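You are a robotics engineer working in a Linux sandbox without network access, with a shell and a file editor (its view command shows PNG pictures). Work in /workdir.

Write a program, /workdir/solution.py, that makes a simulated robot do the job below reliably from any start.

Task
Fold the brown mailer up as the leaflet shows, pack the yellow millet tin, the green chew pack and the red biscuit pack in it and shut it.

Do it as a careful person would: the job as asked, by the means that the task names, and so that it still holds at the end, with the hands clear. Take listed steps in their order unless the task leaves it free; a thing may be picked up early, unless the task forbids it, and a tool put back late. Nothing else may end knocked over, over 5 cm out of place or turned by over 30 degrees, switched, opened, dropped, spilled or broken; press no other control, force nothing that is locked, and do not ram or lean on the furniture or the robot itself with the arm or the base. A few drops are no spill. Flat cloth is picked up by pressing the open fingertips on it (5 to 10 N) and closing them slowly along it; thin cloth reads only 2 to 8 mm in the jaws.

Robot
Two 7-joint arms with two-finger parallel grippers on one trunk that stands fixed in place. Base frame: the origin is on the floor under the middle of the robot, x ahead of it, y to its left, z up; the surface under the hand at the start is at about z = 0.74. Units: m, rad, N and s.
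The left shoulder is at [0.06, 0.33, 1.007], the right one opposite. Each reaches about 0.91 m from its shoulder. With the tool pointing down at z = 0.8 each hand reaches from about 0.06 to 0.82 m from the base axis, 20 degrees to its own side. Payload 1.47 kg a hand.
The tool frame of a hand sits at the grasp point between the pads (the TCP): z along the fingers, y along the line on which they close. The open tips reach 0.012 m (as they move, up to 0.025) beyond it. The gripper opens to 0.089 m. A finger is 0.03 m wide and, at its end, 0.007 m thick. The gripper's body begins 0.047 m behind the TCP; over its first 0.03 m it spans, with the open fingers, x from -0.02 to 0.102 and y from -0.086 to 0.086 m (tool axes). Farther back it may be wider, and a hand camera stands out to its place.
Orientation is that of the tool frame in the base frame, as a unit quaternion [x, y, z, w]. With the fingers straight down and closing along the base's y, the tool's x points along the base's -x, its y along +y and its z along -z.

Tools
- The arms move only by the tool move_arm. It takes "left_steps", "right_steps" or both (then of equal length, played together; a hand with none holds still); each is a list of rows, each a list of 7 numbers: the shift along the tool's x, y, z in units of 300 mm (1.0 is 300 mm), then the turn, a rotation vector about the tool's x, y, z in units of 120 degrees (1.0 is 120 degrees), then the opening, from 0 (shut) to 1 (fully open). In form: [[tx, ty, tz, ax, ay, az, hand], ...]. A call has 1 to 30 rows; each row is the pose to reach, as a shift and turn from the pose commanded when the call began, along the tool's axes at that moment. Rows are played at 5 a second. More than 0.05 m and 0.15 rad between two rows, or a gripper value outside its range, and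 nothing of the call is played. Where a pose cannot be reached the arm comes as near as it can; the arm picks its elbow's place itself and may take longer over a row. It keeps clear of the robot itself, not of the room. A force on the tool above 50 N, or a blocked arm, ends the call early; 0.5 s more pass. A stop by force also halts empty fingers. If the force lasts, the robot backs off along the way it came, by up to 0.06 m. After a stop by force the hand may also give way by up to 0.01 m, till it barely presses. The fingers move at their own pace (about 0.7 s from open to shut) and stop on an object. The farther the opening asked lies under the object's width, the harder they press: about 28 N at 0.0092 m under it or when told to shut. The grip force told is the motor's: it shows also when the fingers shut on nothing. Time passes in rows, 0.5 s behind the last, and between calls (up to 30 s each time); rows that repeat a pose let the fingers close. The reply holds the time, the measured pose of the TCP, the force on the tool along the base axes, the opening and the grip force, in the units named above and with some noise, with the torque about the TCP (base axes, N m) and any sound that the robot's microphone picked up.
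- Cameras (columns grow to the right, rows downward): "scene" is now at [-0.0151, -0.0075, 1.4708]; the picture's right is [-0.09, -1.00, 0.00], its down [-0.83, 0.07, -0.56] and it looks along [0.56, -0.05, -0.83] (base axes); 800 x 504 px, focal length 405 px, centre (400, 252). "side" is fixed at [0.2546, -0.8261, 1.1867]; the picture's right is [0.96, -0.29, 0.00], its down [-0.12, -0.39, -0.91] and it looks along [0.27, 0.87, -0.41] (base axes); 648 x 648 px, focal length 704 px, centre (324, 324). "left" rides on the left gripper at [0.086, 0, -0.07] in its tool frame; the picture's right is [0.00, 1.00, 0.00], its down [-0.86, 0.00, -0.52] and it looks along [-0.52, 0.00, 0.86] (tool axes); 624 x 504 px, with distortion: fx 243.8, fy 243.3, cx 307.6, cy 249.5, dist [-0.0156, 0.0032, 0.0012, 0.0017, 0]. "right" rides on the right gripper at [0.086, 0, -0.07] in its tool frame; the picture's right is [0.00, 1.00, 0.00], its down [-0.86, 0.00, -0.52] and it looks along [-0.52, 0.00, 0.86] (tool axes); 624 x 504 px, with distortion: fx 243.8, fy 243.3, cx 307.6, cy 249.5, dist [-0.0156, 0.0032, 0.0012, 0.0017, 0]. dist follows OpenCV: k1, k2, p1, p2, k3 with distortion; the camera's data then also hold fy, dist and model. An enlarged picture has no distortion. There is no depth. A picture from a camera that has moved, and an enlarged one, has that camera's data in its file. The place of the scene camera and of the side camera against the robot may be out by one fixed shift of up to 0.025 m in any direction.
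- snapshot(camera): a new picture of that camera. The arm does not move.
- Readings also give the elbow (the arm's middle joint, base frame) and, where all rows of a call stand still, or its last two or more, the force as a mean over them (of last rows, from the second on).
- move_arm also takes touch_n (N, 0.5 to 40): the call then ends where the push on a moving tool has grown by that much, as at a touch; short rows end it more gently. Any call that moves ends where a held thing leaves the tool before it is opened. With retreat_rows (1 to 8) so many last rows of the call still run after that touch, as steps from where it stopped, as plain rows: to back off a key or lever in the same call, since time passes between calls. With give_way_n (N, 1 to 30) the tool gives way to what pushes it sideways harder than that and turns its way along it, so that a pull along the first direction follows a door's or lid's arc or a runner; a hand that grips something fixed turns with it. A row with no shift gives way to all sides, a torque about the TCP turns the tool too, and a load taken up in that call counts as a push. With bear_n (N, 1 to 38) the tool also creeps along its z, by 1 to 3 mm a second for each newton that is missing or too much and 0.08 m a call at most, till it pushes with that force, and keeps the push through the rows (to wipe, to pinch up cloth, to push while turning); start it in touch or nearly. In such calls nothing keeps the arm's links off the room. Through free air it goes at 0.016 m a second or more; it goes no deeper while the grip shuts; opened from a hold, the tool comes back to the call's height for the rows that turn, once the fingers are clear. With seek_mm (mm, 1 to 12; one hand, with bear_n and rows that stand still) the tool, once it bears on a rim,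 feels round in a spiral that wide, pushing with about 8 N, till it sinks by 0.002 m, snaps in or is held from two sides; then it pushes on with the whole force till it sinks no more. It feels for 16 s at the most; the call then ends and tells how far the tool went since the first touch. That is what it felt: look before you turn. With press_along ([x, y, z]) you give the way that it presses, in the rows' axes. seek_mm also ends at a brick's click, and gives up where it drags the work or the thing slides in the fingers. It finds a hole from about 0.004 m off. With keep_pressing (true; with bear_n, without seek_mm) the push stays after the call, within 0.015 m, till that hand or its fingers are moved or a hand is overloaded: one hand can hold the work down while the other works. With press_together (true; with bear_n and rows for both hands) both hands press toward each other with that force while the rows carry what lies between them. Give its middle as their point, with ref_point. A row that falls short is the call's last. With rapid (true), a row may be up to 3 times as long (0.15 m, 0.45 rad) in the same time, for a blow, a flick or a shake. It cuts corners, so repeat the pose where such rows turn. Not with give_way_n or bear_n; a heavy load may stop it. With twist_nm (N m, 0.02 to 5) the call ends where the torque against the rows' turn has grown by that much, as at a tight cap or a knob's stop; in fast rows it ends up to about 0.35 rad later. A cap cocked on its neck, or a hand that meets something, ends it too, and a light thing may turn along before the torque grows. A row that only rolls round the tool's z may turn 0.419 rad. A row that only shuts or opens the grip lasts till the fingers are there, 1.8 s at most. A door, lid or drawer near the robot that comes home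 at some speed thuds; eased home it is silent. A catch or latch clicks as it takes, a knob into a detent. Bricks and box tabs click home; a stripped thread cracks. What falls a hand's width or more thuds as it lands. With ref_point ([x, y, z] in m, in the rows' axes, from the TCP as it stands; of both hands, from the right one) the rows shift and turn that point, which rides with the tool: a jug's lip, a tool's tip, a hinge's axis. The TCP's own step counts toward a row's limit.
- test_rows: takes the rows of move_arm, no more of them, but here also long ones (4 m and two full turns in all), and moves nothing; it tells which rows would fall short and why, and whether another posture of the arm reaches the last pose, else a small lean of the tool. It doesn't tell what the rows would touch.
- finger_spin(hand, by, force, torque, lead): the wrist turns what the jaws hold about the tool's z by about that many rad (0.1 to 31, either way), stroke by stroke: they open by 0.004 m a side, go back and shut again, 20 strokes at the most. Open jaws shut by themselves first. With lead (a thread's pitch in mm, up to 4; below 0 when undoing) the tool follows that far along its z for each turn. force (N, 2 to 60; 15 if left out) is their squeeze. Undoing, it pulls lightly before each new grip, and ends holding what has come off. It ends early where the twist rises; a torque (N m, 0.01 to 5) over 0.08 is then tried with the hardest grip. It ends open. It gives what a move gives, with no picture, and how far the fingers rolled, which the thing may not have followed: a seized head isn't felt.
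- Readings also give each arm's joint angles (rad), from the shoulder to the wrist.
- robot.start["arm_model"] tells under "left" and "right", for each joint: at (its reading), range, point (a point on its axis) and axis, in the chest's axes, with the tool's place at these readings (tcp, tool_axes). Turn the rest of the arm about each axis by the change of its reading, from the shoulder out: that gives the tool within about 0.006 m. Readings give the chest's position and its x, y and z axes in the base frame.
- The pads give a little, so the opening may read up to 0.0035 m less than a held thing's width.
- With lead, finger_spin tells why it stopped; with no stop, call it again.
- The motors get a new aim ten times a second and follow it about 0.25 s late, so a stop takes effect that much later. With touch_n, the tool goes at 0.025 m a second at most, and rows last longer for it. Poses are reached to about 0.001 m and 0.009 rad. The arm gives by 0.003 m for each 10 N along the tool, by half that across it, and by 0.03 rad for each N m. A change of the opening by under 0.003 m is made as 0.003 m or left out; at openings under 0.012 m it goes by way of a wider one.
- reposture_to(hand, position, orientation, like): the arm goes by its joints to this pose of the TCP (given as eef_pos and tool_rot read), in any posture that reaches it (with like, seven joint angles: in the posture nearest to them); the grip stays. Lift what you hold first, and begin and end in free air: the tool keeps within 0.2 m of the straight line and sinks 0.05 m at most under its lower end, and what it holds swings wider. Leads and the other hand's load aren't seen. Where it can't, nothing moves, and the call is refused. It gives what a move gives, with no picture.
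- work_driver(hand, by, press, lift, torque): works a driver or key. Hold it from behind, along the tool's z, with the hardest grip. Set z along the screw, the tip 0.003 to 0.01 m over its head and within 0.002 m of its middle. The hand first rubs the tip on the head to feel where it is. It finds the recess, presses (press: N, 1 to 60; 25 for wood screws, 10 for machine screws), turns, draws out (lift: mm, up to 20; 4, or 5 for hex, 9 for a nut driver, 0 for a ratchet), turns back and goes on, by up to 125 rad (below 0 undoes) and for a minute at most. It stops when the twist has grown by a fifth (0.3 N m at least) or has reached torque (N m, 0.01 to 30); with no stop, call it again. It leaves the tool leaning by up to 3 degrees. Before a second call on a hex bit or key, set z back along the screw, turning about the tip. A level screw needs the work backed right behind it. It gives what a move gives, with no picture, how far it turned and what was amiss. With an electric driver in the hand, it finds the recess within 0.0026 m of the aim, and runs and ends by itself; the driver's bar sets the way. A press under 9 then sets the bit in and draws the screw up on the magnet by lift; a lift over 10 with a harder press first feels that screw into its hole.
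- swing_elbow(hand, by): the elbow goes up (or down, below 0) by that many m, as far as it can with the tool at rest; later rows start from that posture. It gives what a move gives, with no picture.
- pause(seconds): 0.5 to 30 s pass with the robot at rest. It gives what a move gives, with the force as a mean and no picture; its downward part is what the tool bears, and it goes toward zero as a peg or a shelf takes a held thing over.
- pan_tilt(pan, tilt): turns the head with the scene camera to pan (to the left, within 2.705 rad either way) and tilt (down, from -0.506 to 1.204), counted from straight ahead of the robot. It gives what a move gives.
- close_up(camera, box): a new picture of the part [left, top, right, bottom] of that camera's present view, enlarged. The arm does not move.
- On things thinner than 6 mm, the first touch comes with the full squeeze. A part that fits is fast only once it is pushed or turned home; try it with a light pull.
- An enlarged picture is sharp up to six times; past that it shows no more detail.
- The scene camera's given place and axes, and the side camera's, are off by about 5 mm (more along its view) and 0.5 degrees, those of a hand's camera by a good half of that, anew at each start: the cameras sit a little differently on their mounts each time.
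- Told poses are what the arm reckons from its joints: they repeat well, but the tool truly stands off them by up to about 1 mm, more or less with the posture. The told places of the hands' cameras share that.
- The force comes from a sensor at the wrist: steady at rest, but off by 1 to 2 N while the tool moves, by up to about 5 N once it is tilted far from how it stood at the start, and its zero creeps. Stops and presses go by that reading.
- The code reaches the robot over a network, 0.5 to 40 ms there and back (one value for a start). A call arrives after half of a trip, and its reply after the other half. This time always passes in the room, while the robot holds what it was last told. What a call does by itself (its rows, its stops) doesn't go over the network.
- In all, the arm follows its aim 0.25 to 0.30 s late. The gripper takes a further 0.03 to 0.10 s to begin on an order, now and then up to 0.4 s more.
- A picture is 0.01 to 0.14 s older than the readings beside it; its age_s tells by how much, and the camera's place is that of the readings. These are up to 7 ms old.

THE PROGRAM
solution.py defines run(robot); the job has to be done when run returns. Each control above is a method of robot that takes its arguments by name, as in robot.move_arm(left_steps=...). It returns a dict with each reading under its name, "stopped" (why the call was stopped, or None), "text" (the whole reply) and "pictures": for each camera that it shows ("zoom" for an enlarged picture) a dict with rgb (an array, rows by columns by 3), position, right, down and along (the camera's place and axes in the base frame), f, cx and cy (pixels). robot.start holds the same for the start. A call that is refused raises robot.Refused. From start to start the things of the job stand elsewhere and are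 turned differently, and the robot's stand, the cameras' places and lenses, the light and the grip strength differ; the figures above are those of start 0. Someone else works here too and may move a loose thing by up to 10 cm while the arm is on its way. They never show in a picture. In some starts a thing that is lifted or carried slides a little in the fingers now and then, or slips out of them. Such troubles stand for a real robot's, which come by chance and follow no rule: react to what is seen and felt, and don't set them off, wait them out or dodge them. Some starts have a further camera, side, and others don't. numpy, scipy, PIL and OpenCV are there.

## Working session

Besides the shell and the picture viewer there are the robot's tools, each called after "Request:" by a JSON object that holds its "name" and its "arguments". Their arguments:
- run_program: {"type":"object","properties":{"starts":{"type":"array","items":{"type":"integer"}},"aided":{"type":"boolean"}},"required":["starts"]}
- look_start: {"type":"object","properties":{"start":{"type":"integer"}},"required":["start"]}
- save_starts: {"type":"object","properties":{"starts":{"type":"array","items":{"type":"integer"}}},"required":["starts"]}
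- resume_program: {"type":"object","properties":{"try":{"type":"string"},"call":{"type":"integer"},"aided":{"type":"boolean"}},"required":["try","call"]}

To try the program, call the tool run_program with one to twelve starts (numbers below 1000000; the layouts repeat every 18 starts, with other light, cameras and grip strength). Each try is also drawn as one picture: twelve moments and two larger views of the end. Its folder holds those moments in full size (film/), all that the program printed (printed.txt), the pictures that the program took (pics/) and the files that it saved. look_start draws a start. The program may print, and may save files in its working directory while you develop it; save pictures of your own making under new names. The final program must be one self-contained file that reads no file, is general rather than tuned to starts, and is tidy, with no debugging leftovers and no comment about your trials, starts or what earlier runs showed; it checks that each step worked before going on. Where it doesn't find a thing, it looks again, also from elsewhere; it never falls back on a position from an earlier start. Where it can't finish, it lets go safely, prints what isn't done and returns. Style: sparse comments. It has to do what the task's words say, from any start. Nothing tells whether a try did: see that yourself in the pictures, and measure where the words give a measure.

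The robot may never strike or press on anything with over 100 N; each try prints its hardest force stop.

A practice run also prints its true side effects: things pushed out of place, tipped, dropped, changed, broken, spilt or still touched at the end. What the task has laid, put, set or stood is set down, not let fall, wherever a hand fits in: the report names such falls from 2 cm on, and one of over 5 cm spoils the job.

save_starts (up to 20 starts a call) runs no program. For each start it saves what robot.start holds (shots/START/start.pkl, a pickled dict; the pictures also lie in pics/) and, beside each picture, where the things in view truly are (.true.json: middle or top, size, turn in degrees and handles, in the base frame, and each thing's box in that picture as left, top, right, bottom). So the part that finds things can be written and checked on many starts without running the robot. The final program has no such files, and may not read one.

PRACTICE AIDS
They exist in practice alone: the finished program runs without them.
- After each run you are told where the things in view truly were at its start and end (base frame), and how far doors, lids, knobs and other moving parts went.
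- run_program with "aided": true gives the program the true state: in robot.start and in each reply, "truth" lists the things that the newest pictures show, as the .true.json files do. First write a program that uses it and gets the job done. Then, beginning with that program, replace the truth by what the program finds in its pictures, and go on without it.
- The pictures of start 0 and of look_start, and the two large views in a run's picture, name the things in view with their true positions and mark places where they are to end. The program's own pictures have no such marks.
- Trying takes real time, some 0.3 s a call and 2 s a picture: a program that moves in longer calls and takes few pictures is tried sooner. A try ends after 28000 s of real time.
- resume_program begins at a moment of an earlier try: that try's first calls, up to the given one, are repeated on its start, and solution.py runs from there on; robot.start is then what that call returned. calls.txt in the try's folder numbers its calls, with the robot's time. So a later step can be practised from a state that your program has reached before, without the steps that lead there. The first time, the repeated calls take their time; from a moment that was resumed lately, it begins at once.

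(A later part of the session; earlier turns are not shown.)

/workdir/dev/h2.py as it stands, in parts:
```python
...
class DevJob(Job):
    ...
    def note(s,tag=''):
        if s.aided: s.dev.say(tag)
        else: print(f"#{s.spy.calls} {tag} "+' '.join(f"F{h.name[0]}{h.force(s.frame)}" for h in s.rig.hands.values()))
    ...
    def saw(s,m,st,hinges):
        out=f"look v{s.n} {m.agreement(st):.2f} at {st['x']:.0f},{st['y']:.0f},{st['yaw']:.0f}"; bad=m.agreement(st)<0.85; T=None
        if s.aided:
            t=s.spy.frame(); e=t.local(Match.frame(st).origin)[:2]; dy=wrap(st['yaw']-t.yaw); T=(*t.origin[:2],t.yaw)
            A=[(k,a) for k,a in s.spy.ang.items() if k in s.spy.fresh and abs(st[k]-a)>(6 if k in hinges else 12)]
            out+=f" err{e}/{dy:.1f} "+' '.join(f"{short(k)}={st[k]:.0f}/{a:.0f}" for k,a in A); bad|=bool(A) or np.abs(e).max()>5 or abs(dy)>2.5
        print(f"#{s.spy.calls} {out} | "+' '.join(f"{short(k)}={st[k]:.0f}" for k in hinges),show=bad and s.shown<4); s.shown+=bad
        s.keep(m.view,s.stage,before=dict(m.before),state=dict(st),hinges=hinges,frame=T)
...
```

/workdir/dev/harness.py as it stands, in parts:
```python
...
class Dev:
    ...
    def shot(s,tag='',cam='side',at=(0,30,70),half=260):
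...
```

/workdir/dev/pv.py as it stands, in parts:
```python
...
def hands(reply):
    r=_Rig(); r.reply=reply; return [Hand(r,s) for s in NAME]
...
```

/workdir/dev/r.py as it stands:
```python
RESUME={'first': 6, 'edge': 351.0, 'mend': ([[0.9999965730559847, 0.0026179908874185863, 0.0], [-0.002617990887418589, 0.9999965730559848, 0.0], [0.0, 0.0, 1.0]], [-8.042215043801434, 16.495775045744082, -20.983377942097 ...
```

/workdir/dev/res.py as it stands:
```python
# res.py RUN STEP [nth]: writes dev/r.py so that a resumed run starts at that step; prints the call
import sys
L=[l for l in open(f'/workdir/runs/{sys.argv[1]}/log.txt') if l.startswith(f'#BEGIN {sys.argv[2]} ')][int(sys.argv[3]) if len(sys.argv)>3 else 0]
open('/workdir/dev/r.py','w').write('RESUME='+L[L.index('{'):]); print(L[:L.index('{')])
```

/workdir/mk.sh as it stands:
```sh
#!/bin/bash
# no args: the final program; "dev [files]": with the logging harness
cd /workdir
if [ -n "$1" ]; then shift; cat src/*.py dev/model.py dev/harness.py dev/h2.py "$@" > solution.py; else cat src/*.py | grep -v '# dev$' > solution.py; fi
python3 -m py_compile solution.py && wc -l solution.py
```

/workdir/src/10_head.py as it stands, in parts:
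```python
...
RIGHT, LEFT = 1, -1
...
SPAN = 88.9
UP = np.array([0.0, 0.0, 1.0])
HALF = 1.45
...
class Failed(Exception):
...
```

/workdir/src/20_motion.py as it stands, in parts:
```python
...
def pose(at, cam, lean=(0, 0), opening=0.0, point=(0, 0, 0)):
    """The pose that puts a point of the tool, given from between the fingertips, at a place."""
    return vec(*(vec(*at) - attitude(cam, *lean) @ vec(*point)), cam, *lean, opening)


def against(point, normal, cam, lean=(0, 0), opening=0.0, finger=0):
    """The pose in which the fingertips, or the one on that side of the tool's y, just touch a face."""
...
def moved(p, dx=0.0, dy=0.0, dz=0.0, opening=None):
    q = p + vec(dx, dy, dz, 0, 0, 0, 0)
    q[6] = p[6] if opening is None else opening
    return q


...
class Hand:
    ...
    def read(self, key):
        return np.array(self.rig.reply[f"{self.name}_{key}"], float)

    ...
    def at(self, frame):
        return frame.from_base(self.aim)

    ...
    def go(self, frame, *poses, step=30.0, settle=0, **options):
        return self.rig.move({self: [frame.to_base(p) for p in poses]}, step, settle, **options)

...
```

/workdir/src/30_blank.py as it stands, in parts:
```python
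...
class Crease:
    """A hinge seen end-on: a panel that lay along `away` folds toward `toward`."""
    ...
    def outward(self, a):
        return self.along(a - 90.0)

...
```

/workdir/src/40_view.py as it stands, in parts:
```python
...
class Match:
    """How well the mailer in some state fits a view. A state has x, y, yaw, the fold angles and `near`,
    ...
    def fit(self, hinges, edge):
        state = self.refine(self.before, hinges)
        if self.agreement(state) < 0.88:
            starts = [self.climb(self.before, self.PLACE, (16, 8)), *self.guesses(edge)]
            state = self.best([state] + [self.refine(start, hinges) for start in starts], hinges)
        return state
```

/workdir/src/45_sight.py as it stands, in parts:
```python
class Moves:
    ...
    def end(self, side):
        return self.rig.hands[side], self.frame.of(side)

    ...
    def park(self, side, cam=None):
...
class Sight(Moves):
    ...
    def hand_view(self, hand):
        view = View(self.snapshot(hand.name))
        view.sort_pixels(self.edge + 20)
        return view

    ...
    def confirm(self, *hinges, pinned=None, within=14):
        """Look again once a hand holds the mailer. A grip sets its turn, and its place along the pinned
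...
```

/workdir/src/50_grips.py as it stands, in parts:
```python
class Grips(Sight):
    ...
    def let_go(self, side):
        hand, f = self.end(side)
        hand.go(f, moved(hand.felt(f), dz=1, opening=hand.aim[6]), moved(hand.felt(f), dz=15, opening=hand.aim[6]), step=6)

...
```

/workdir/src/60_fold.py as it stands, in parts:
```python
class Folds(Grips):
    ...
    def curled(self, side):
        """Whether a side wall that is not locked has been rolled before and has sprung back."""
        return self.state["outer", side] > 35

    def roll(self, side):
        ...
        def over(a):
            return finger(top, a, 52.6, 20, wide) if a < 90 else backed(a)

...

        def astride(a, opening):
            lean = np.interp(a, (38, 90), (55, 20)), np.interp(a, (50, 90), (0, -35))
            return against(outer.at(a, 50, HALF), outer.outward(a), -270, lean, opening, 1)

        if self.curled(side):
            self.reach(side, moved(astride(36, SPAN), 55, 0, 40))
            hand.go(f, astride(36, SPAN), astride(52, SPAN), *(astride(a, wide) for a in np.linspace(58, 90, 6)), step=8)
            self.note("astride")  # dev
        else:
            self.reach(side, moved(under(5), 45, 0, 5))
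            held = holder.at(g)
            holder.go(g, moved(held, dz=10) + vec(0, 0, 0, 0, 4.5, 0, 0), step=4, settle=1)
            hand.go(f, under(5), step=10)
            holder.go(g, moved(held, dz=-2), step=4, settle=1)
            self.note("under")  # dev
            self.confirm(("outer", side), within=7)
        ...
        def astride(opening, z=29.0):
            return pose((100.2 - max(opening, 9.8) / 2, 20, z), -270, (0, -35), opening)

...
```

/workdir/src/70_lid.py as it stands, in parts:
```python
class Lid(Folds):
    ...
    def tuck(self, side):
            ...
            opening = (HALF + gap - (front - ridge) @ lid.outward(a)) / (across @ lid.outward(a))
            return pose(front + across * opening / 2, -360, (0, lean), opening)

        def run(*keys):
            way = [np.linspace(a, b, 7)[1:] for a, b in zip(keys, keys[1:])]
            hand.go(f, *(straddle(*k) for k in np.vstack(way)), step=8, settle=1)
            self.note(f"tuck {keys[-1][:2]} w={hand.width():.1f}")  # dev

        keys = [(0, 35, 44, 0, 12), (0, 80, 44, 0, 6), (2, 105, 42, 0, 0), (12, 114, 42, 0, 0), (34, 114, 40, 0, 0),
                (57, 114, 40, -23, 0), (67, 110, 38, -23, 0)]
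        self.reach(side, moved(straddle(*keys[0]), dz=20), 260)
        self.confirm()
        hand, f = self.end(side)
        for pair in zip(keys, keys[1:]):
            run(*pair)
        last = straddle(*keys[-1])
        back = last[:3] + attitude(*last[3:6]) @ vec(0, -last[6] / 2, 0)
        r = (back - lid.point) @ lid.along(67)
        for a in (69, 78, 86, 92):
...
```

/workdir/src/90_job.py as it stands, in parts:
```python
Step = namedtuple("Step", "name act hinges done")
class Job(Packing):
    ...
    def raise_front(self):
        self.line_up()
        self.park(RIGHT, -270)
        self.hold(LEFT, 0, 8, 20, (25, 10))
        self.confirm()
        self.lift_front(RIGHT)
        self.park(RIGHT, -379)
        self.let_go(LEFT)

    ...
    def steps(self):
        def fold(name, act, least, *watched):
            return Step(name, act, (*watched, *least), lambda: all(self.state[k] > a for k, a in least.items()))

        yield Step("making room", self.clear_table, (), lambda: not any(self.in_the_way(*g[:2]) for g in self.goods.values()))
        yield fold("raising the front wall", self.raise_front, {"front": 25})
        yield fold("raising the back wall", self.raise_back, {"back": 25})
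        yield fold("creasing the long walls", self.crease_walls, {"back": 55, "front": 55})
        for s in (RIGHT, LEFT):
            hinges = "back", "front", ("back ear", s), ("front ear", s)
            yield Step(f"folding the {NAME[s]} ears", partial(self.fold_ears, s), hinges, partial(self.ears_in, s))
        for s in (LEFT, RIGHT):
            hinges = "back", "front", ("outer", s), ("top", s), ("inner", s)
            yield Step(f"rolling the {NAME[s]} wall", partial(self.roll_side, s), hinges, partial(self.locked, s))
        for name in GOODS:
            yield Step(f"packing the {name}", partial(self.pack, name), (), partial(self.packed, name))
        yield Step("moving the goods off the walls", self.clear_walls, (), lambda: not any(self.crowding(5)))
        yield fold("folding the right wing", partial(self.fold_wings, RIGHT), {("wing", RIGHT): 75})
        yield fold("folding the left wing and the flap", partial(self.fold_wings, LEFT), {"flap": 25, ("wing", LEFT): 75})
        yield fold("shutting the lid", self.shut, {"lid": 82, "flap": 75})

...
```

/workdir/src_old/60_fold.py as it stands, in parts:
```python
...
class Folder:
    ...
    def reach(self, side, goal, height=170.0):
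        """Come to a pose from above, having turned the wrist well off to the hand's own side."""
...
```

Request:
{"name": "resume_program", "arguments": {"try": "056_start181", "call": 229, "aided": true}}

```text
start 181: the program ran to its end; ended at 751 s after 134 calls; force stops 0; side effects: none; picture: runs/064_start181/film.png
truly, at the start (base frame, m): brown mailer middle [0.512, -0.081, 0.741], turned -59.0 degrees; yellow millet tin middle [0.528, 0.185, 0.748], turned 78.0 degrees; brown mailer inside top [0.516, -0.079, 0.743], turned -59.0 degrees; green chew pack middle [0.645, -0.358, 0.748], turned 148.0 degrees; red biscuit pack middle [0.742, -0.332, 0.748], turned -37.0 degrees; brown mailer left wall top middle [0.426, 0.063, 0.741], turned to 0.0 degrees (shut 90.0, open 0.0); brown mailer left inner wall middle [0.408, 0.094, 0.741], turned to 0.0 degrees (shut 90.0, open 0.0); brown mailer left outer wall middle [0.445, 0.032, 0.741], turned to -0.0 degrees (shut 90.0, open 0.0); brown mailer left back ear middle [0.527, 0.067, 0.741], turned to 0.0 degrees (shut 90.0, open 0.0); brown mailer left front ear middle [0.375, -0.023, 0.741], turned to -0.0 degrees (shut 90.0, open 0.0); brown mailer left lid wing middle [0.608, 0.106, 0.741], turned to 0.0 degrees (shut 90.0, open 0.0); brown mailer back wall middle [0.589, -0.035, 0.741], turned to -0.0 degrees (shut 90.0, open 0.0); brown mailer front wall middle [0.436, -0.127, 0.741], turned to 0.0 degrees (shut 90.0, open 0.0); brown mailer lid middle [0.665, 0.01, 0.741], turned to -0.0 degrees (shut 90.0, open 0.0); brown mailer right front ear middle [0.498, -0.229, 0.741], turned to -0.0 degrees (shut 90.0, open 0.0); brown mailer tuck flap middle [0.737, 0.053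, 0.741], turned to -0.0 degrees (shut 90.0, open 0.0)
truly, at the end (base frame, m): brown mailer middle [0.506, -0.002, 0.741], turned -89.0 degrees; yellow millet tin middle [0.529, 0.34, 0.748], turned 78.0 degrees; brown mailer inside top [0.51, -0.002, 0.743], turned -89.0 degrees; green chew pack middle [0.645, -0.358, 0.748], turned 148.0 degrees; red biscuit pack middle [0.671, -0.479, 0.748], turned -37.0 degrees; brown mailer left inner wall middle [0.503, 0.119, 0.823], turned to 67.9 degrees (shut 90.0, open 0.0); brown mailer left wall top middle [0.503, 0.139, 0.796], turned to 12.7 degrees (shut 90.0, open 0.0); brown mailer left lid wing middle [0.585, 0.111, 0.86], turned to -0.5 degrees (shut 90.0, open 0.0); brown mailer right lid wing middle [0.589, -0.112, 0.86], turned to 1.0 degrees (shut 90.0, open 0.0); brown mailer left front ear middle [0.467, 0.094, 0.777], turned to 85.2 degrees (shut 90.0, open 0.0); brown mailer left outer wall middle [0.504, 0.117, 0.767], turned to 50.8 degrees (shut 90.0, open 0.0); brown mailer right inner wall middle [0.51, -0.206, 0.742], turned to 0.2 degrees (shut 90.0, open 0.0); brown mailer right front ear middle [0.471, -0.099, 0.777], turned to 87.8 degrees (shut 90.0, open 0.0); brown mailer right wall top middle [0.509, -0.17, 0.742], turned to 0.3 degrees (shut 90.0, open 0.0); brown mailer left back ear middle [0.542, 0.096, 0.777], turned to 83.6 degrees (shut 90.0, open 0.0); brown mailer right back ear middle [0.546, -0.099, 0.777], turned to 84.0 degrees (shut 90.0, open 0.0)
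truly, parts that move: brown mailer left wall top turns from 90 (shut) to 0 (open) degrees: 0 at the start, -8 to 68.1 on the way, 12.7 at the end; brown mailer left inner wall turns from 90 (shut) to 0 (open) degrees: 0 at the start, 0 to 118.9 on the way, 67.9 at the end; brown mailer left outer wall turns from 90 (shut) to 0 (open) degrees: -0 at the start, -0 to 90.3 on the way, 50.8 at the end; brown mailer left back ear turns from 90 (shut) to 0 (open) degrees: 0 at the start, 0 to 130.7 on the way, 83.6 at the end; brown mailer left front ear turns from 90 (shut) to 0 (open) degrees: -0 at the start, -0 to 90.3 on the way, 85.2 at the end; brown mailer left lid wing turns from 90 (shut) to 0 (open) degrees: 0 at the start, -0.5 to 1 on the way, -0.5 at the end; brown mailer back wall turns from 90 (shut) to 0 (open) degrees: -0 at the start, -0 to 87.7 on the way, 78.5 at the end; brown mailer front wall turns from 90 (shut) to 0 (open) degrees: 0 at the start, 0 to 92.4 on the way, 80.2 at the end
6@1 rolling the left wall: the side wall did not come up
6@32 rolling the left wall: injected
#66 look v5 0.84 at 503,1,-89 err[ 0.8 -0.6]/0.1 Linner=0/46 LfE=27/88 Ltop=0/36 Louter=78/51 | back=75 front=81 Louter=78 Ltop=0 Linner=0 LbE=78 LfE=27
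6@66 #70 look v6 0.87 at 502,2,-89 err[0.3 0. ]/0.2 LfE=27/88 | back=75 front=81
rolling the left wall: the inner wall does not go down
#88 look v7 0.83 at 505,-0,-89 err[ 1.2 -0.3]/0.1 Linner=0/65 LfE=27/85 Ltop=0/14 Louter=78/51 | back=75 front=81 Louter=78 Ltop=0 Linner=0 LbE=84 LfE=27
6@88 #92 look v8 0.86 at 505,-0,-88 err[0.6 0.2]/0.1 LfE=27/85 | back=75 front=81
rolling the left wall: the inner wall does not go down
6@110 rolling the left wall: the inner wall does not go down
Stopped, as rolling the left wall does not work. Not done: rolling the left wall, rolling the right wall.
END 133 Rwing=1 Lwing=-0 Rinner=0 Linner=68 LfE=85 Rtop=0 Ltop=13 RbE=84 LbE=84 Router=0 Louter=51 back=78 front=80 lid=-1 flap=-0 [array([358.2, 132.9,   8. ]), array([479.7, 156.8,   8. ]), array([-341.7,   29.1,    8. ])]
```

```bash
cd /workdir; grep -v "^  " runs/064_start181/log.txt | awk '/^#66 look/{p=1} p' | head -16 | cut -c1-190; cp runs/064_start181/v006.jpg /tmp/a.jpg
```

```text
#66 look v5 0.84 at 503,1,-89 err[ 0.8 -0.6]/0.1 Linner=0/46 LfE=27/88 Ltop=0/36 Louter=78/51 | back=75 front=81 Louter=78 Ltop=0 Linner=0 LbE=78 LfE=27
#66 CHECK d[-0.8  0.6]/-0.1 Linner=46 RfE=88 LfE=88 Ltop=36 RbE=84 LbE=84 Louter=51 back=78 front=80
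#BEGIN 6 66 rolling the left wall {'first': 6, 'edge': 351.0, 'mend': ([[0.9999813422410568, 0.006108614390678755, 0.0], [-0.006108614390678757, 0.9999813422410571, 0.0], [0.0, 0.0, 1.0]], [
#69 pinch w=3.2 d[-1.6 -0.4]/-0.1 RfE=89 RbE=89
#70 look v6 0.87 at 502,2,-89 err[0.3 0. ]/0.2 LfE=27/88 | back=75 front=81
#72 astride d[ 2.5 -1.1]/1.5 tilt4 Linner=119 RfE=95 Ltop=-8 RbE=94 LbE=87 Router=2 Louter=70 Fr[ 2.2 -4.2  8.4] Fl[-4.5  4.7 -0.1]
#73 150 w=62.9 d[-0.4  4.7]/-1.1 Linner=112 RfE=89 Ltop=-2 RbE=89 LbE=131 Router=1 Louter=87 front=82 Fr[-1.5  5.9 -6. ] Fl[ 3.9 -8.8 15.6] !aa8
#74 pinch w=67.6 d[-5.1  4. ]/-0.8 tilt1 Linner=102 RfE=88 LfE=86 Ltop=13 RbE=88 LbE=88 Louter=74 Fr[-4.3 -0.1 -0.6] Fl[4.  0.4 0.1] !aa12 !l:link-Ltop1,body-Ltop2,link-Linner2,body-Linner1
#75 pinch w=67.6 d[-4.8  4. ]/-0.8 tilt1  Fr[-3.7 -0.1 -0.9] Fl[4.  0.4 0.1] !aa14 !l:link-Ltop1,body-Ltop2,link-Linner2,body-Linner0
#76 pinch w=67.3 d[-5.4  3.7]/-0.7 tilt1  Fr[-4.2 -0.3 -0.8] Fl[4.3 0.3 0. ] !aa14 !l:link-Ltop1,body-Ltop2,link-Linner2,body-Linner0
#77 pinch w=67.3 d[-5.4  3.7]/-0.7 tilt1  Fr[-4.  -0.7 -0.9] Fl[4.4 1.1 0. ] !aa15 !l:link-Ltop1,body-Ltop1,link-Linner2,body-Linner0
rolling the left wall: the inner wall does not go down
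#77 CHECK failed d[-5.4  3.7]/-0.7 tilt1 Linner=102 RfE=87 LfE=86 Ltop=13 RbE=88 LbE=88 Louter=74 back=78 front=82 Fr[-4.  -0.7 -0.9] Fl[4.4 1.1 0. ] !aa15 !l:link-Ltop1,body-Ltop1,link-Linn
#86 CHECK backed d[-0.3  2.5]/-0.1 Linner=65 RfE=88 LfE=85 Ltop=14 RbE=84 LbE=84 Louter=51 back=78 front=80
#88 look v7 0.83 at 505,-0,-89 err[ 1.2 -0.3]/0.1 Linner=0/65 LfE=27/85 Ltop=0/14 Louter=78/51 | back=75 front=81 Louter=78 Ltop=0 Linner=0 LbE=84 LfE=27
#88 CHECK d[-1.2  0.3]/-0.1 Linner=65 RfE=88 LfE=85 Ltop=14 RbE=84 LbE=84 Louter=51 back=78 front=80
```

View /workdir/runs/064_start181/v005.jpg

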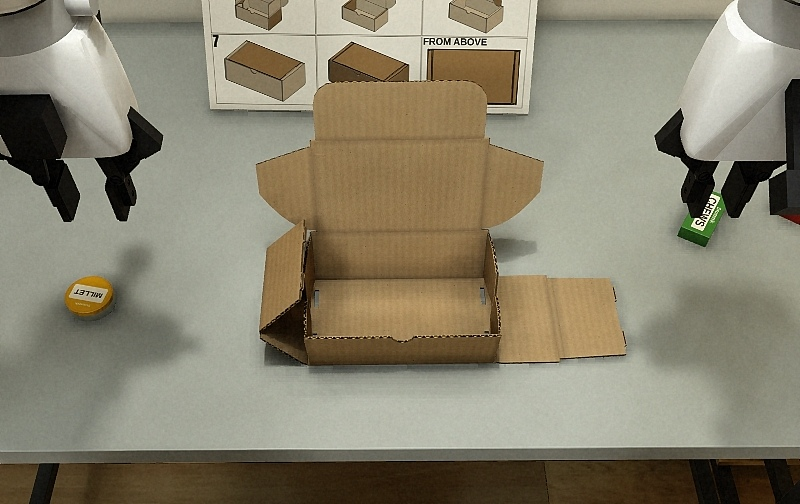

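```bash
cd /workdir; python3 - <<'E'
p='src/60_fold.py'; s=open(p).read()
old=s[s.index("        def astride(a, opening):\n            lean"):s.index('''            self.note("astride")''')]
new='''        def astride(a):
            return against(outer.at(a, 50, HALF), outer.outward(a), -270, (50, np.interp(a, (50, 90), (0, -25))), SPAN, 1)

        if self.curled(side):
            self.reach(side, moved(astride(36), 55, 0, 40))
            hand.go(f, *(astride(a) for a in np.linspace(36, 90, 7)), step=8)
            self.note("upright")  # dev
            hand.go(f, over(90), step=8)
'''
s=s.replace(old,new)
open(p,'w').write(s)
E
cat > dev/i2.py <<'E'
N=Counter()
_seat=DevJob.seat
def seat(s,side):
    N['seat',side]+=1
    if N['seat',side]==1: raise Failed('injected')
    _seat(s,side)
DevJob.seat=seat
_steps=DevJob.steps
DevJob.steps=lambda s:list(_steps(s))[:8]
E
./mk.sh dev dev/r.py dev/i2.py
```

```text
1717 solution.py
```

Request:
{"name": "resume_program", "arguments": {"try": "056_start181", "call": 229, "aided": true}}

```text
start 181: the program ran to its end; ended at 786 s after 177 calls; force stops 0; side effects: none; picture: runs/065_start181/film.png
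truly, at the start (base frame, m): brown mailer middle [0.512, -0.081, 0.741], turned -59.0 degrees; yellow millet tin middle [0.528, 0.185, 0.748], turned 78.0 degrees; brown mailer inside top [0.516, -0.079, 0.743], turned -59.0 degrees; green chew pack middle [0.645, -0.358, 0.748], turned 148.0 degrees; red biscuit pack middle [0.742, -0.332, 0.748], turned -37.0 degrees; brown mailer left wall top middle [0.426, 0.063, 0.741], turned to 0.0 degrees (shut 90.0, open 0.0); brown mailer left inner wall middle [0.408, 0.094, 0.741], turned to 0.0 degrees (shut 90.0, open 0.0); brown mailer left outer wall middle [0.445, 0.032, 0.741], turned to -0.0 degrees (shut 90.0, open 0.0); brown mailer left back ear middle [0.527, 0.067, 0.741], turned to 0.0 degrees (shut 90.0, open 0.0); brown mailer left front ear middle [0.375, -0.023, 0.741], turned to -0.0 degrees (shut 90.0, open 0.0); brown mailer left lid wing middle [0.608, 0.106, 0.741], turned to 0.0 degrees (shut 90.0, open 0.0); brown mailer back wall middle [0.589, -0.035, 0.741], turned to -0.0 degrees (shut 90.0, open 0.0); brown mailer front wall middle [0.436, -0.127, 0.741], turned to 0.0 degrees (shut 90.0, open 0.0); brown mailer lid middle [0.665, 0.01, 0.741], turned to -0.0 degrees (shut 90.0, open 0.0); brown mailer right front ear middle [0.498, -0.229, 0.741], turned to -0.0 degrees (shut 90.0, open 0.0); brown mailer tuck flap middle [0.737, 0.053, 0.741], turned to -0.0 degrees (shut 90.0, open 0.0)
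truly, at the end (base frame, m): brown mailer middle [0.498, -0.003, 0.741], turned -89.0 degrees; yellow millet tin middle [0.529, 0.34, 0.748], turned 78.0 degrees; brown mailer inside top [0.502, -0.003, 0.743], turned -89.0 degrees; green chew pack middle [0.645, -0.358, 0.748], turned 148.0 degrees; red biscuit pack middle [0.671, -0.479, 0.748], turned -37.0 degrees; brown mailer right lid wing middle [0.557, -0.114, 0.863], turned to 1.0 degrees (shut 90.0, open 0.0); brown mailer left lid wing middle [0.555, 0.109, 0.863], turned to 0.1 degrees (shut 90.0, open 0.0); brown mailer right wall top middle [0.499, -0.098, 0.808], turned to 90.3 degrees (shut 90.0, open 0.0); brown mailer left wall top middle [0.496, 0.092, 0.808], turned to 87.8 degrees (shut 90.0, open 0.0); brown mailer right front ear middle [0.467, -0.099, 0.773], turned to 89.5 degrees (shut 90.0, open 0.0); brown mailer right outer wall middle [0.499, -0.102, 0.775], turned to 89.6 degrees (shut 90.0, open 0.0); brown mailer left front ear middle [0.465, 0.092, 0.773], turned to 89.5 degrees (shut 90.0, open 0.0); brown mailer left outer wall middle [0.496, 0.095, 0.775], turned to 89.6 degrees (shut 90.0, open 0.0); brown mailer right inner wall middle [0.499, -0.095, 0.775], turned to 89.1 degrees (shut 90.0, open 0.0); brown mailer tuck flap middle [0.558, -0.002, 0.947], turned to -0.0 degrees (shut 90.0, open 0.0); brown mailer left inner wall middle [0.497, 0.088, 0.775], turned to 91.6 degrees (shut 90.0, open 0.0)
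truly, parts that move: brown mailer left wall top turns from 90 (shut) to 0 (open) degrees: 0 at the start, -0.5 to 94 on the way, 87.8 at the end; brown mailer left inner wall turns from 90 (shut) to 0 (open) degrees: 0 at the start, 0 to 122.8 on the way, 91.6 at the end; brown mailer left outer wall turns from 90 (shut) to 0 (open) degrees: -0 at the start, -0 to 90.4 on the way, 89.6 at the end; brown mailer left back ear turns from 90 (shut) to 0 (open) degrees: 0 at the start, 0 to 93.3 on the way, 89.5 at the end; brown mailer left front ear turns from 90 (shut) to 0 (open) degrees: -0 at the start, -0 to 91.9 on the way, 89.5 at the end; brown mailer left lid wing turns from 90 (shut) to 0 (open) degrees: 0 at the start, 0 to 1 on the way, 0.1 at the end; brown mailer back wall turns from 90 (shut) to 0 (open) degrees: -0 at the start, -0 to 89.3 on the way, 89.3 at the end; brown mailer front wall turns from 90 (shut) to 0 (open) degrees: 0 at the start, 0 to 89.4 on the way, 89.4 at the end
6@1 rolling the left wall: injected
#32 look v2 0.84 at 502,-1,-89 err[ 2.1 -0.6]/0.1 Linner=0/26 LfE=27/88 Ltop=0/52 Louter=78/51 | back=75 front=81 Louter=78 Ltop=0 Linner=0 LbE=78 LfE=27
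6@32 #36 look v3 0.87 at 502,-1,-89 err[1.6 0.6]/0.2 LfE=27/88 | back=75 front=81
#76 look v4 0.85 at 500,-2,-88 err[1.7 0.4]/0.7 Linner=0/66 LfE=27/86 Ltop=6/48 Louter=75/52 | back=75 front=81 Louter=75 Ltop=6 Linner=0
6@76 #84 look v5 0.89 at 500,-2,-88 err[ 1.4 -0. ]/0.4 LfE=27/86 | back=75 front=81
7@125 rolling the right wall: injected
7@147 The mailer is folded, packed and shut.
END 177 Rwing=1 Lwing=0 lid=-1 flap=-0 [array([357.2, 141.9,   8. ]), array([478.6, 166. ,   8. ]), array([-342.5,   36.6,    8. ])]
```

```bash
cd /workdir; grep -v "^  " runs/065_start181/log.txt | awk '/injected/{p=1} p' | grep -v BEGIN | head -40 | cut -c1-190
```

```text
rolling the left wall: injected
#21 CHECK failed d[-0.3  0.2]/-0.0 Linner=53 RfE=91 LfE=90 Ltop=94 RbE=91 LbE=90 Louter=90 back=85 front=88 Fr[ 1.5 -1.1  5.5] Fl[-1.  -0.8  3.4] !aa3
#32 look v2 0.84 at 502,-1,-89 err[ 2.1 -0.6]/0.1 Linner=0/26 LfE=27/88 Ltop=0/52 Louter=78/51 | back=75 front=81 Louter=78 Ltop=0 Linner=0 LbE=78 LfE=27
#32 CHECK d[-2.1  0.6]/-0.1 Linner=26 RfE=88 LfE=88 Ltop=52 RbE=84 LbE=84 Louter=51 back=78 front=80
#35 pinch w=3.2 d[-1.8 -0.1]/-0.2 RbE=89
#36 look v3 0.87 at 502,-1,-89 err[1.6 0.6]/0.2 LfE=27/88 | back=75 front=81
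#38 upright d[ 0.2 -0.9]/-0.2 RfE=90 LfE=89 RbE=90 LbE=89 Louter=89 Fr[1.2 0.5 0. ] Fl[-1.5 -0.1  0.1]
#39 astride d[1.  1.7]/-1.7 Linner=34 LfE=91 Ltop=60 RbE=92 LbE=93 Louter=90 Fr[ 1.7  0.9 -0.2] Fl[-1.7 -0.7  0.4]
#41 150 w=35.2 d[0.8 2.3]/-1.9 Linner=90 LbE=92 Fr[ 0.9  1.6 -0.2] Fl[-0.  -1.5  2.7] !aa2
#42 pinch w=10.1 d[-0.   1.7]/-1.7 tilt1 Linner=122 LfE=90 Ltop=57 LbE=90 Fr[1.  2.  0.5] Fl[-0.7 -1.5 -1.4] !aa16 !l:body-Ltop1,body-Linner2
#44 pressed z=24.1 d[-2.7  1.8]/-2.3 RfE=87 Ltop=51 RbE=88 Fr[-1.1  1.   0. ] Fl[-0.6  0.8  7.1] !aa17 !l:body-LfE2,body-Louter1,body-Ltop0,body-Linner0
#47 pressed z=23.0 d[-2.7  1.8]/-1.7 Linner=119 Ltop=56 Fl[-0.5  1.4  7.5] !aa19 !l:body-LfE1,body-Louter0,body-Ltop0,body-Linner0
#50 pressed z=22.4 d[-2.   1.4]/-2.0 Linner=117 Ltop=60 Fr[-0.3  0.9 -0.1] Fl[-1.9  0.5 14.3] !aa19 !l:body-LfE0,body-Louter0,body-Ltop0,body-Linner0
#55 pressed z=22.9 d[-2.   1.8]/-2.3 Linner=115 Ltop=62 Fr[-0.3  1.   0. ] Fl[-0.2  0.7  4.4] !aa18 !l:body-LfE1,body-Louter0,body-Ltop0,body-Linner0
#58 pressed z=22.3 d[-1.7  1.8]/-2.3  Fr[-0.3  1.2  0.1] Fl[-1.3 -1.6 11.1] !aa18 !l:body-LfE0,body-Louter1,body-Ltop0,body-Linner1
#63 pressed z=20.7 d[-1.7  2.1]/-2.6 tilt1 Linner=108 Ltop=69 Fr[-0.2  1.3  0.1] Fl[-0.4 -0.5 32.9] !aa19 !l:body-LfE0,body-Louter0,body-Ltop0,body-Linner1
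#69 released d[-0.8 -2.2]/0.7 Linner=72 RfE=89 LfE=88 Ltop=52 RbE=89 LbE=88 Louter=84 Fl[-1.2  1.3  0.4]
#76 look v4 0.85 at 500,-2,-88 err[1.7 0.4]/0.7 Linner=0/66 LfE=27/86 Ltop=6/48 Louter=75/52 | back=75 front=81 Louter=75 Ltop=6 Linner=0
#76 CHECK d[-1.7 -0.4]/-0.7 Linner=66 RfE=88 LfE=86 Ltop=48 RbE=84 LbE=84 Louter=52 back=78 front=80 Fl[-0.8  1.1 -0.2]
#81 pinch w=3.2 d[-1.4 -0.6]/-0.3 RbE=89 Fr[ 0.1 -0.6  3.2] Fl[-1.4  1.5 -0.6]
#84 look v5 0.89 at 500,-2,-88 err[ 1.4 -0. ]/0.4 LfE=27/86 | back=75 front=81
#86 upright d[ 0.1 -0.9]/0.3 Linner=64 RfE=90 LfE=89 Ltop=46 RbE=90 LbE=89 Louter=88 Fr[0.6 0.3 2.1] Fl[-2.2  0.1  0.3]
#87 astride d[1.2 1.8]/-0.8 RbE=92 Fr[1.7 0.1 3.6] Fl[-1.5 -0.4  0.3]
#88 150 w=33.6 d[1.6 1.6]/-1.1 Linner=94 RfE=92 Ltop=58 LbE=91 Fr[1.7 0.9 1.9] Fl[-1.3 -1.2  2.5] !aa1
#89 pinch w=9.7 d[-0.1  1.8]/-0.8 Linner=122 RfE=90 RbE=90 Louter=90 Fr[0.8 0.7 2.1] Fl[-0.8 -0.7 -0.3] !aa15 !l:body-Ltop1,body-Linner2
#91 pressed z=24.2 d[-2.8  1.5]/-1.1 Linner=121 RfE=87 Ltop=51 RbE=88 Fl[-0.4  0.6  6.8] !aa17 !l:body-LfE2,body-Louter1,body-Ltop0,body-Linner0
#95 pressed z=23.1 d[-2.5  1.5]/-1.1 Linner=118 Ltop=57 Fl[-0.8 -0.4  6.6] !aa17 !l:body-LfE1,body-Louter0,body-Ltop0,body-Linner0
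#99 pressed z=22.4 d[-2.1  1.5]/-1.1 Linner=116 Ltop=60 Fl[-1.   0.6 14.5] !aa18 !l:body-LfE0,body-Louter0,body-Ltop0,body-Linner1
#103 pressed z=22.4 d[-2.1  1.5]/-1.1 Linner=113 Ltop=63 Fl[-0.4  0.4  5.1] !aa18 !l:body-LfE0,body-Louter1,body-Ltop0,body-Linner1
#106 pressed z=21.9 d[-2.1  1.5]/-1.1  Fl[-0.5 -1.3 12.3] !aa19 !l:body-LfE0,body-Louter1,body-Ltop0,body-Linner1
#112 pressed z=20.4 d[-1.8  0.8]/-0.8 Linner=108 Ltop=69 LbE=90 Fl[-0.7 -1.7 35.1] !aa20 !l:body-LfE0,body-Louter1,body-Ltop0,body-Linner1
#118 released d[-0.9 -0.5]/0.1 Linner=99 RfE=89 Ltop=80 RbE=89 Fl[-1.   0.2 -0.5]
#125 look v6 0.93 at 499,-2,-88 err[0.5 0.3]/-0.5  | back=87 front=87
#125 CHECK d[-0.5 -0.3]/0.5 Linner=99 RfE=88 LfE=90 Ltop=80 RbE=84 LbE=90 Louter=90 back=87 front=87 Fl[-0.8 -0.2  0. ]
#128 pinch w=9.7 d[ 0.2 -0.7]/-0.1 Linner=100
#129 look v7 0.94 at 499,-2,-89 err[0.3 0.2]/-0.0  | back=87 front=87
#133 under d[0.8 0.5]/0.2 tilt1 Rinner=5 Rtop=6 Router=10 Fl[0.3 0.4 3.6] !l:body-lid4,body-Lwing4
#134 look v8 0.92 at 500,-1,-89 err[-1.8  0.8]/-0.3  | Router=15
#135 outer d[0.4 0.8]/0.1 RfE=89 Router=89 Fl[-0.4 -0.1  4.1]
#136 top d[-0.3  0.8]/0.1 Rinner=10 Rtop=80 RbE=90 Router=90 Fr[1.  0.2 1.3] Fl[-2.1 -2.7  6.7]
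```

```bash
cd /workdir; python3 - <<'E'
p='src/70_lid.py'; s=open(p).read()
old=s[s.index("        keys = [(0, 35"):s.index("        self.reach(side, moved(straddle")]
new='''        start = np.clip(self.state["lid"], 0, 40)
        keys = [(start, 35, 44, -start, 12), (start, 80, 44, -start, 6), (start + 2, 105, 42, -start, 0),
                (max(start, 12), 114, 42, -start, 0), (34, 114, 40, 0, 0), (57, 114, 40, -23, 0), (67, 110, 38, -23, 0)]
'''
s=s.replace(old,new)
open(p,'w').write(s)
E
cat > dev/i3.py <<'E'
N=Counter()
_tuck=DevJob.tuck
def tuck(s,side):
    N['t']+=1
    if N['t']>1: return _tuck(s,side)
    hand,f=s.end(side); lid = Crease((10, 57.5, 67.95), UP, (0, -1, 0))
    s.reach(side, pose(lid.at(0, 100, 14), -360, (0,12)), 260)
    hand.go(f,*(pose(lid.at(a, 90, 8), -360, (0,12)) for a in np.linspace(0,88,12)),step=8,settle=1)
    s.note('CHECK outside'); s.dev.shot('outside','scene',half=200)
    s.let_go(side); hand.go(f,moved(hand.at(f),0,70,40))
DevJob.tuck=tuck
DevJob.press_lid=(lambda p: lambda s,side: p(s,side) if N['t']>1 else None)(DevJob.press_lid)
E
python3 dev/res.py 058_start200 14; ./mk.sh dev dev/r.py dev/i3.py
```

```text
#BEGIN 14 414 shutting the lid 
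1721 solution.py
```

Request:
{"name": "resume_program", "arguments": {"try": "058_start200", "call": 414, "aided": true}}

```text
start 200: the program ran to its end; ended at 827 s after 25 calls; force stops 0; side effects: none; picture: runs/066_start200/film.png
truly, at the start (base frame, m): brown mailer middle [0.56, -0.095, 0.741], turned -96.0 degrees; yellow millet tin middle [0.591, 0.289, 0.748], turned 29.0 degrees; brown mailer inside top [0.564, -0.095, 0.743], turned -96.0 degrees; green chew pack middle [0.502, -0.398, 0.748], turned -148.0 degrees; red biscuit pack middle [0.663, -0.316, 0.748], turned -102.0 degrees; brown mailer left inner wall middle [0.582, 0.107, 0.741], turned to 0.0 degrees (shut 90.0, open 0.0); brown mailer left wall top middle [0.578, 0.072, 0.741], turned to 0.0 degrees (shut 90.0, open 0.0); brown mailer left outer wall middle [0.574, 0.036, 0.741], turned to -0.0 degrees (shut 90.0, open 0.0); brown mailer left front ear middle [0.485, 0.034, 0.741], turned to -0.0 degrees (shut 90.0, open 0.0); brown mailer right inner wall middle [0.538, -0.297, 0.741], turned to 0.0 degrees (shut 90.0, open 0.0); brown mailer right wall top middle [0.542, -0.262, 0.741], turned to 0.0 degrees (shut 90.0, open 0.0); brown mailer left back ear middle [0.66, 0.015, 0.741], turned to 0.0 degrees (shut 90.0, open 0.0); brown mailer right outer wall middle [0.546, -0.226, 0.741], turned to -0.0 degrees (shut 90.0, open 0.0); brown mailer right front ear middle [0.459, -0.205, 0.741], turned to -0.0 degrees (shut 90.0, open 0.0); brown mailer right back ear middle [0.635, -0.224, 0.741], turned to 0.0 degrees (shut 90.0, open 0.0); brown mailer left lid wing middle [0.748, -0.003, 0.741], turned to 0.0 degrees (shut 90.0, open 0.0)
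truly, at the end (base frame, m): brown mailer middle [0.468, 0.059, 0.741], turned -98.0 degrees; yellow millet tin middle [0.469, 0.056, 0.751], turned -164.0 degrees; brown mailer inside top [0.472, 0.058, 0.743], turned -98.0 degrees; green chew pack middle [0.459, -0.001, 0.751], turned -12.0 degrees; red biscuit pack middle [0.476, 0.114, 0.751], turned -10.0 degrees; brown mailer left lid wing middle [0.477, 0.145, 0.823], turned to 89.7 degrees (shut 90.0, open 0.0); brown mailer left wall top middle [0.481, 0.153, 0.808], turned to 89.8 degrees (shut 90.0, open 0.0); brown mailer tuck flap middle [0.409, 0.066, 0.876], turned to 39.9 degrees (shut 90.0, open 0.0); brown mailer left front ear middle [0.45, 0.157, 0.773], turned to 89.5 degrees (shut 90.0, open 0.0); brown mailer left outer wall middle [0.481, 0.156, 0.775], turned to 89.6 degrees (shut 90.0, open 0.0); brown mailer left inner wall middle [0.48, 0.149, 0.775], turned to 89.6 degrees (shut 90.0, open 0.0); brown mailer lid middle [0.481, 0.057, 0.842], turned to 49.6 degrees (shut 90.0, open 0.0); brown mailer left back ear middle [0.511, 0.149, 0.773], turned to 89.5 degrees (shut 90.0, open 0.0); brown mailer right lid wing middle [0.454, -0.027, 0.823], turned to 89.8 degrees (shut 90.0, open 0.0); brown mailer right wall top middle [0.456, -0.036, 0.807], turned to 90.8 degrees (shut 90.0, open 0.0); brown mailer front wall middle [0.412, 0.066, 0.774], turned to 90.1 degrees (shut 90.0, open 0.0)
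truly, parts that move: brown mailer left inner wall turns from 90 (shut) to 0 (open) degrees: 0 at the start, 0 to 109.1 on the way, 89.6 at the end; brown mailer left wall top turns from 90 (shut) to 0 (open) degrees: 0 at the start, -0.5 to 98.3 on the way, 89.8 at the end; brown mailer left outer wall turns from 90 (shut) to 0 (open) degrees: -0 at the start, -0.5 to 90.4 on the way, 89.6 at the end; brown mailer left front ear turns from 90 (shut) to 0 (open) degrees: -0 at the start, -14.6 to 167.8 on the way, 89.5 at the end; brown mailer right inner wall turns from 90 (shut) to 0 (open) degrees: 0 at the start, -0.1 to 107.1 on the way, 88.6 at the end; brown mailer right wall top turns from 90 (shut) to 0 (open) degrees: 0 at the start, 0 to 99.4 on the way, 90.8 at the end; brown mailer left back ear turns from 90 (shut) to 0 (open) degrees: 0 at the start, -12.2 to 159.7 on the way, 89.5 at the end; brown mailer right outer wall turns from 90 (shut) to 0 (open) degrees: -0 at the start, -0 to 90.4 on the way, 89.6 at the end
14@1 #9 look v0 0.81 at 476,9,-90 err[-2.8 56.1]/1.6 flap=21/50 | lid=90 flap=21
13@9 folding the left wing and the flap: a finger came down on the card
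#17 look v1 0.94 at 466,61,-97 err[-2.  -2.4]/0.8 flap=87/40 lid=90/50 | flap=87 Lwing=93 Rwing=87
14@17 #19 look v2 0.00 at 466,61,-97 err[-2.  -2.3]/0.8 flap=87/40 lid=90/50 | 
shutting the lid: the mailer is not to be seen
#25 look v3 0.95 at 466,61,-97 err[-1.7 -2.6]/0.8 Lwing=96/90 flap=87/40 lid=93/50 | lid=93 flap=87 Lwing=96
The mailer is folded, packed and shut.
END 25 flap=40 lid=50 [array([60.4, -1. , 11. ]), array([-55.9,   0.7,  11. ]), array([ 2.5,  1.4, 11. ])]
```

```bash
cd /workdir; grep -v "^  " runs/066_start200/log.txt | grep -v BEGIN | head -40 | cut -c1-170
```

```text
#1 CHECK d[2.5 0.3]/-1.2 Rwing=90 Lwing=90 Rtop=91 Ltop=90 flap=51 RfE=90 Router=90 LfE=90 Rinner=88 Louter=90 Linner=89
#3 CHECK outside d[ -2.3 -89.6]/0.9 tilt3 Rwing=90 Lwing=90 Rtop=91 Ltop=90 flap=50 RfE=90 Router=90 LfE=90 Rinner=88 Louter=90 Linner=89 lid=19 back=91 RbE=90 LbE=90 !r:
#9 look v0 0.81 at 476,9,-90 err[-2.8 56.1]/1.6 flap=21/50 | lid=90 flap=21
#9 CHECK d[  1.2 -56.2]/-1.6 Rwing=90 Lwing=90 Rtop=91 Ltop=90 flap=50 RfE=90 Router=90 LfE=90 Rinner=88 Louter=90 Linner=89 lid=14 back=91 RbE=90 LbE=90
folding the left wing and the flap: a finger came down on the card
#11 CHECK failed d[-50.   -6.6]/-6.8 Rwing=90 Lwing=90 Rtop=91 Ltop=90 flap=40 RfE=90 Router=90 LfE=90 Rinner=89 Louter=90 Linner=89 lid=86 back=91 RbE=90 LbE=90 front=90
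#17 look v1 0.94 at 466,61,-97 err[-2.  -2.4]/0.8 flap=87/40 lid=90/50 | flap=87 Lwing=93 Rwing=87
#17 CHECK d[2.  2.3]/-0.8 Rwing=90 Lwing=90 Rtop=91 Ltop=90 flap=40 RfE=90 Router=90 LfE=90 Rinner=89 Louter=90 Linner=90 lid=50 back=91 RbE=90 LbE=90 front=90 Fr[ 0.6  0
#19 look v2 0.00 at 466,61,-97 err[-2.  -2.3]/0.8 flap=87/40 lid=90/50 | 
shutting the lid: the mailer is not to be seen
#19 CHECK failed d[2.  2.3]/-0.8 Rwing=90 Lwing=90 Rtop=91 Ltop=90 flap=40 RfE=90 Router=90 LfE=90 Rinner=89 Louter=90 Linner=90 lid=50 back=91 RbE=90 LbE=90 front=90 !q7
#25 look v3 0.95 at 466,61,-97 err[-1.7 -2.6]/0.8 Lwing=96/90 flap=87/40 lid=93/50 | lid=93 flap=87 Lwing=96
The mailer is folded, packed and shut.
#25 CHECK end d[1.7 2.5]/-0.8 Rwing=90 Lwing=90 Rtop=91 Ltop=90 flap=40 RfE=90 Router=90 LfE=90 Rinner=89 Louter=90 Linner=90 lid=50 back=91 RbE=90 LbE=90 front=90
END 25 flap=40 lid=50 [array([60.4, -1. , 11. ]), array([-55.9,   0.7,  11. ]), array([ 2.5,  1.4, 11. ])]
```

View /workdir/runs/066_start200/v003.jpg

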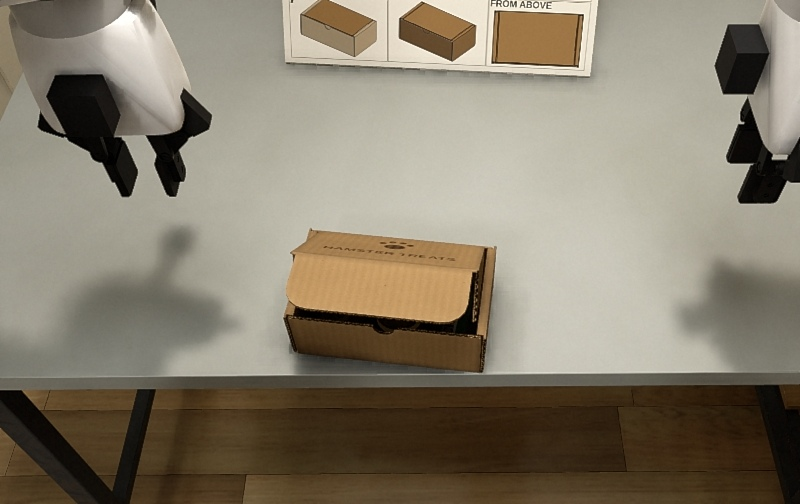

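```bash
cd /workdir; ls dev; sed -n 1,60p dev/harness.py | cut -c1-200 | head -70
```

```text
c1.py
c2.py
clr.py
d1.py
d2.py
disc.py
e1.py
e10.py
e11.py
e2.py
e3.py
e4.py
e5.py
e6.py
e7.py
e8.py
e9.py
edges.py
fm.py
h2.py
harness.py
i1.py
i2.py
i3.py
ik.py
ik2.py
lib0.py
model.py
mont.py
mv.py
off.py
ov.py
p1.py
pv.py
pv2.py
pv3.py
r.py
rect.py
res.py
sil.py
t1.py
t2.py
t3.py
tops.py

import pickle, time as _time
np.set_printoptions(precision=1, suppress=True, linewidth=220)
_TN={'front wall':'front','back wall':'back','lid':'lid','tuck flap':'flap'}
for _s,_n in NAME.items():
    for _a,_b in (('front ear','front ear'),('back ear','back ear'),('lid wing','wing'),('outer wall','outer'),('wall top','top'),('inner wall','inner')):
        _TN[f'{_n} {_a}']=(_b,_s)
def short(k): return k if isinstance(k,str) else NAME[k[1]][0].upper()+k[0].replace(' ear','E').replace('front','f').replace('back','b')
class Spy:
    """wraps the robot: keeps the truth, logs odd replies"""
    def __init__(s,robot):
        s._r=robot; s.start=robot.start; s.Refused=robot.Refused; s.th={}; s.ang={}; s.fresh=set(); s.calls=0; s.note(robot.start); s.pics=[]; s.cams={}
    def note(s,r):
        if 'truth' in r:
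            s.fresh=set(); s.seen={t['name'] for t in r['truth']}
            for t in r['truth']:
                s.th[t['name']]=t
                if 'now' in t: k=_TN[t['name'][13:]]; s.ang[k]=t['now']; s.fresh.add(k)
    def __getattr__(s,name):
        f=getattr(s._r,name)
        def call(*a,**k):
            r=f(*a,**k); s.calls+=1; s.note(r); s.last=r if 'left_eef_pos' in r else s.last
            if name in('move_arm','pause','reposture_to','swing_elbow'):
                ex=[l for l in r['text'].split('\n') if not l.startswith(('stops so','time','left_','right_','left joints','right joints','chest','head','truth'))]
                if ex: print(f'  >>#{s.calls}',' | '.join(ex)[:260])
            for n,p in r.get('pictures',{}).items():
                if n in('scene','side'): s.cams[n]=p
            return r
        return call
    def frame(s):
        m=s.th['brown mailer']; A=[[0,0]]; B=[m['centre'][:2]]
        for n,t in s.th.items():
            k=_TN.get(n[13:])
            if k in s.fresh and (k in('front','back') or k[0]=='outer'): A.append(PANELS[k][1]); B.append(t['pivot'][:2])
        A=np.array(A,float); B=np.array(B)*1000; a=A-A.mean(0); b=B-B.mean(0)
        yaw=m['yaw']
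        if len(A)>2:
            y2=np.degrees(np.arctan2((a[:,0]*b[:,1]-a[:,1]*b[:,0]).sum(),(a*b).sum())); yaw+=np.clip(wrap(y2-yaw),-0.45,0.45)
        return Frame(*(B.mean(0)-rz(yaw)[:2,:2]@A.mean(0)),yaw)
class Dev:
    def __init__(s,job): s.j=job; s.spy=job.rig.robot
    def say(s,tag='',near=True):
        j=s.j; f=j.frame; spy=s.spy; t=spy.frame(); m=spy.th['brown mailer']
        out=f"#{spy.calls} {tag} d{f.local(t.origin)[:2]}/{wrap(t.yaw-f.yaw):.1f}"+(f" tilt{m['tilt']}" if m.get('tilt') else '')
        old=getattr(s,'old',{}); ch={k:v for k,v in spy.ang.items() if abs(v-old.get(k,0))>1.0 or tag.startswith('CHECK') and abs(v)>1.5}; s.old={**old,**ch}
        out+=' '+' '.join(f"{short(k)}={v:.0f}" for k,v in ch.items())
        for h in j.rig.hands.values():
            F=h.force(f)
            if np.abs(F).max()>0.8: out+=f" F{h.name[0]}{F}"
        if near:
            ps={h.name:h.measured() for h in j.rig.hands.values()}; qs={h.name:h.read('joint angles') for h in j.rig.hands.values()}
            hh=hand_hand(ps['left'],ps['right']); aa,low=arm_arm(qs,ps)
            if hh[0]<25: out+=f" !hh{hh[0]:.0f}{hh[1]}"
            if aa<25: out+=f" !aa{aa:.0f}"
            if low<25: out+=f" !low{low:.0f}"
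            for n,p in ps.items():
                if abs(qs[n][6])>2.9: out+=f" !q7{n[0]}{qs[n][6]:.1f}"
                c={k:v for k,v in hand_card(p,t,spy.ang).items() if v<4 and k[0]!='tip'}
                if c: out+=f" !{n[0]}:"+','.join(f"{k[0]}-{short(k[1])}{v:.0f}" for k,v in c.items())
                z=min((v[:,2].min()-740,k) for k,v in cloud(p).items() if k!='tip')
```

```bash
cd /workdir; python3 - <<'E'
p='src/70_lid.py'; s=open(p).read()
s=s.replace('''        start = np.clip(self.state["lid"], 0, 40)
''','''        start = np.clip(self.state["lid"], 0, 50)
''')
s=s.replace('''(max(start, 12), 114, 42, -start, 0), (34, 114, 40, 0, 0), (57, 114, 40, -23, 0), (67, 110, 38, -23, 0)]''','''(max(start, 12), 114, 42, -start, 0), (max(start, 34), 114, 40, min(34 - start, 0), 0),
                (57, 114, 40, -23, 0), (67, 110, 38, -23, 0)]''')
s=s.replace('''        self.confirm()
        hand, f = self.end(side)
''','''        if start < 10:
            self.confirm()
        hand, f = self.end(side)
''')
s+='''
    def lid_down(self):
        """From the front a half shut lid has the outline of a shut one, so a hand looks at it from the side."""
        hand = self.rig.hands[RIGHT]
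        self.reach(RIGHT, pose((230, 0, 280), -360, (15, 0), SPAN), 230)
        match = Match(self.hand_view(hand), self.state)
        self.state = match.fit(("lid", "flap"), self.edge)
        self.saw(match, self.state, ("lid", "flap"))  # dev
        self.park(RIGHT)
        return self.state["lid"] > 82 and self.state["flap"] > 75
'''
open(p,'w').write(s)
p='src/90_job.py'; s=open(p).read()
s=s.replace('''        yield fold("shutting the lid", self.shut, {"lid": 82, "flap": 75})''','''        yield Step("shutting the lid", self.shut, (), self.lid_down)''')
open(p,'w').write(s)
E
tail -3 runs/066_start200/calls.txt | cut -c1-120; python3 dev/res.py 066_start200 14 1; cat > dev/i3.py <<'E'
_w=DevJob.survey
def survey(s):
    _w(s); s.lid_down()
DevJob.survey=survey
E
./mk.sh dev dev/r.py dev/i3.py
```

```text
437 825.6 s move_arm
438 827.4 s reposture_to
439 827.4 s close_up
#BEGIN 14 17 shutting the lid 
1725 solution.py
```

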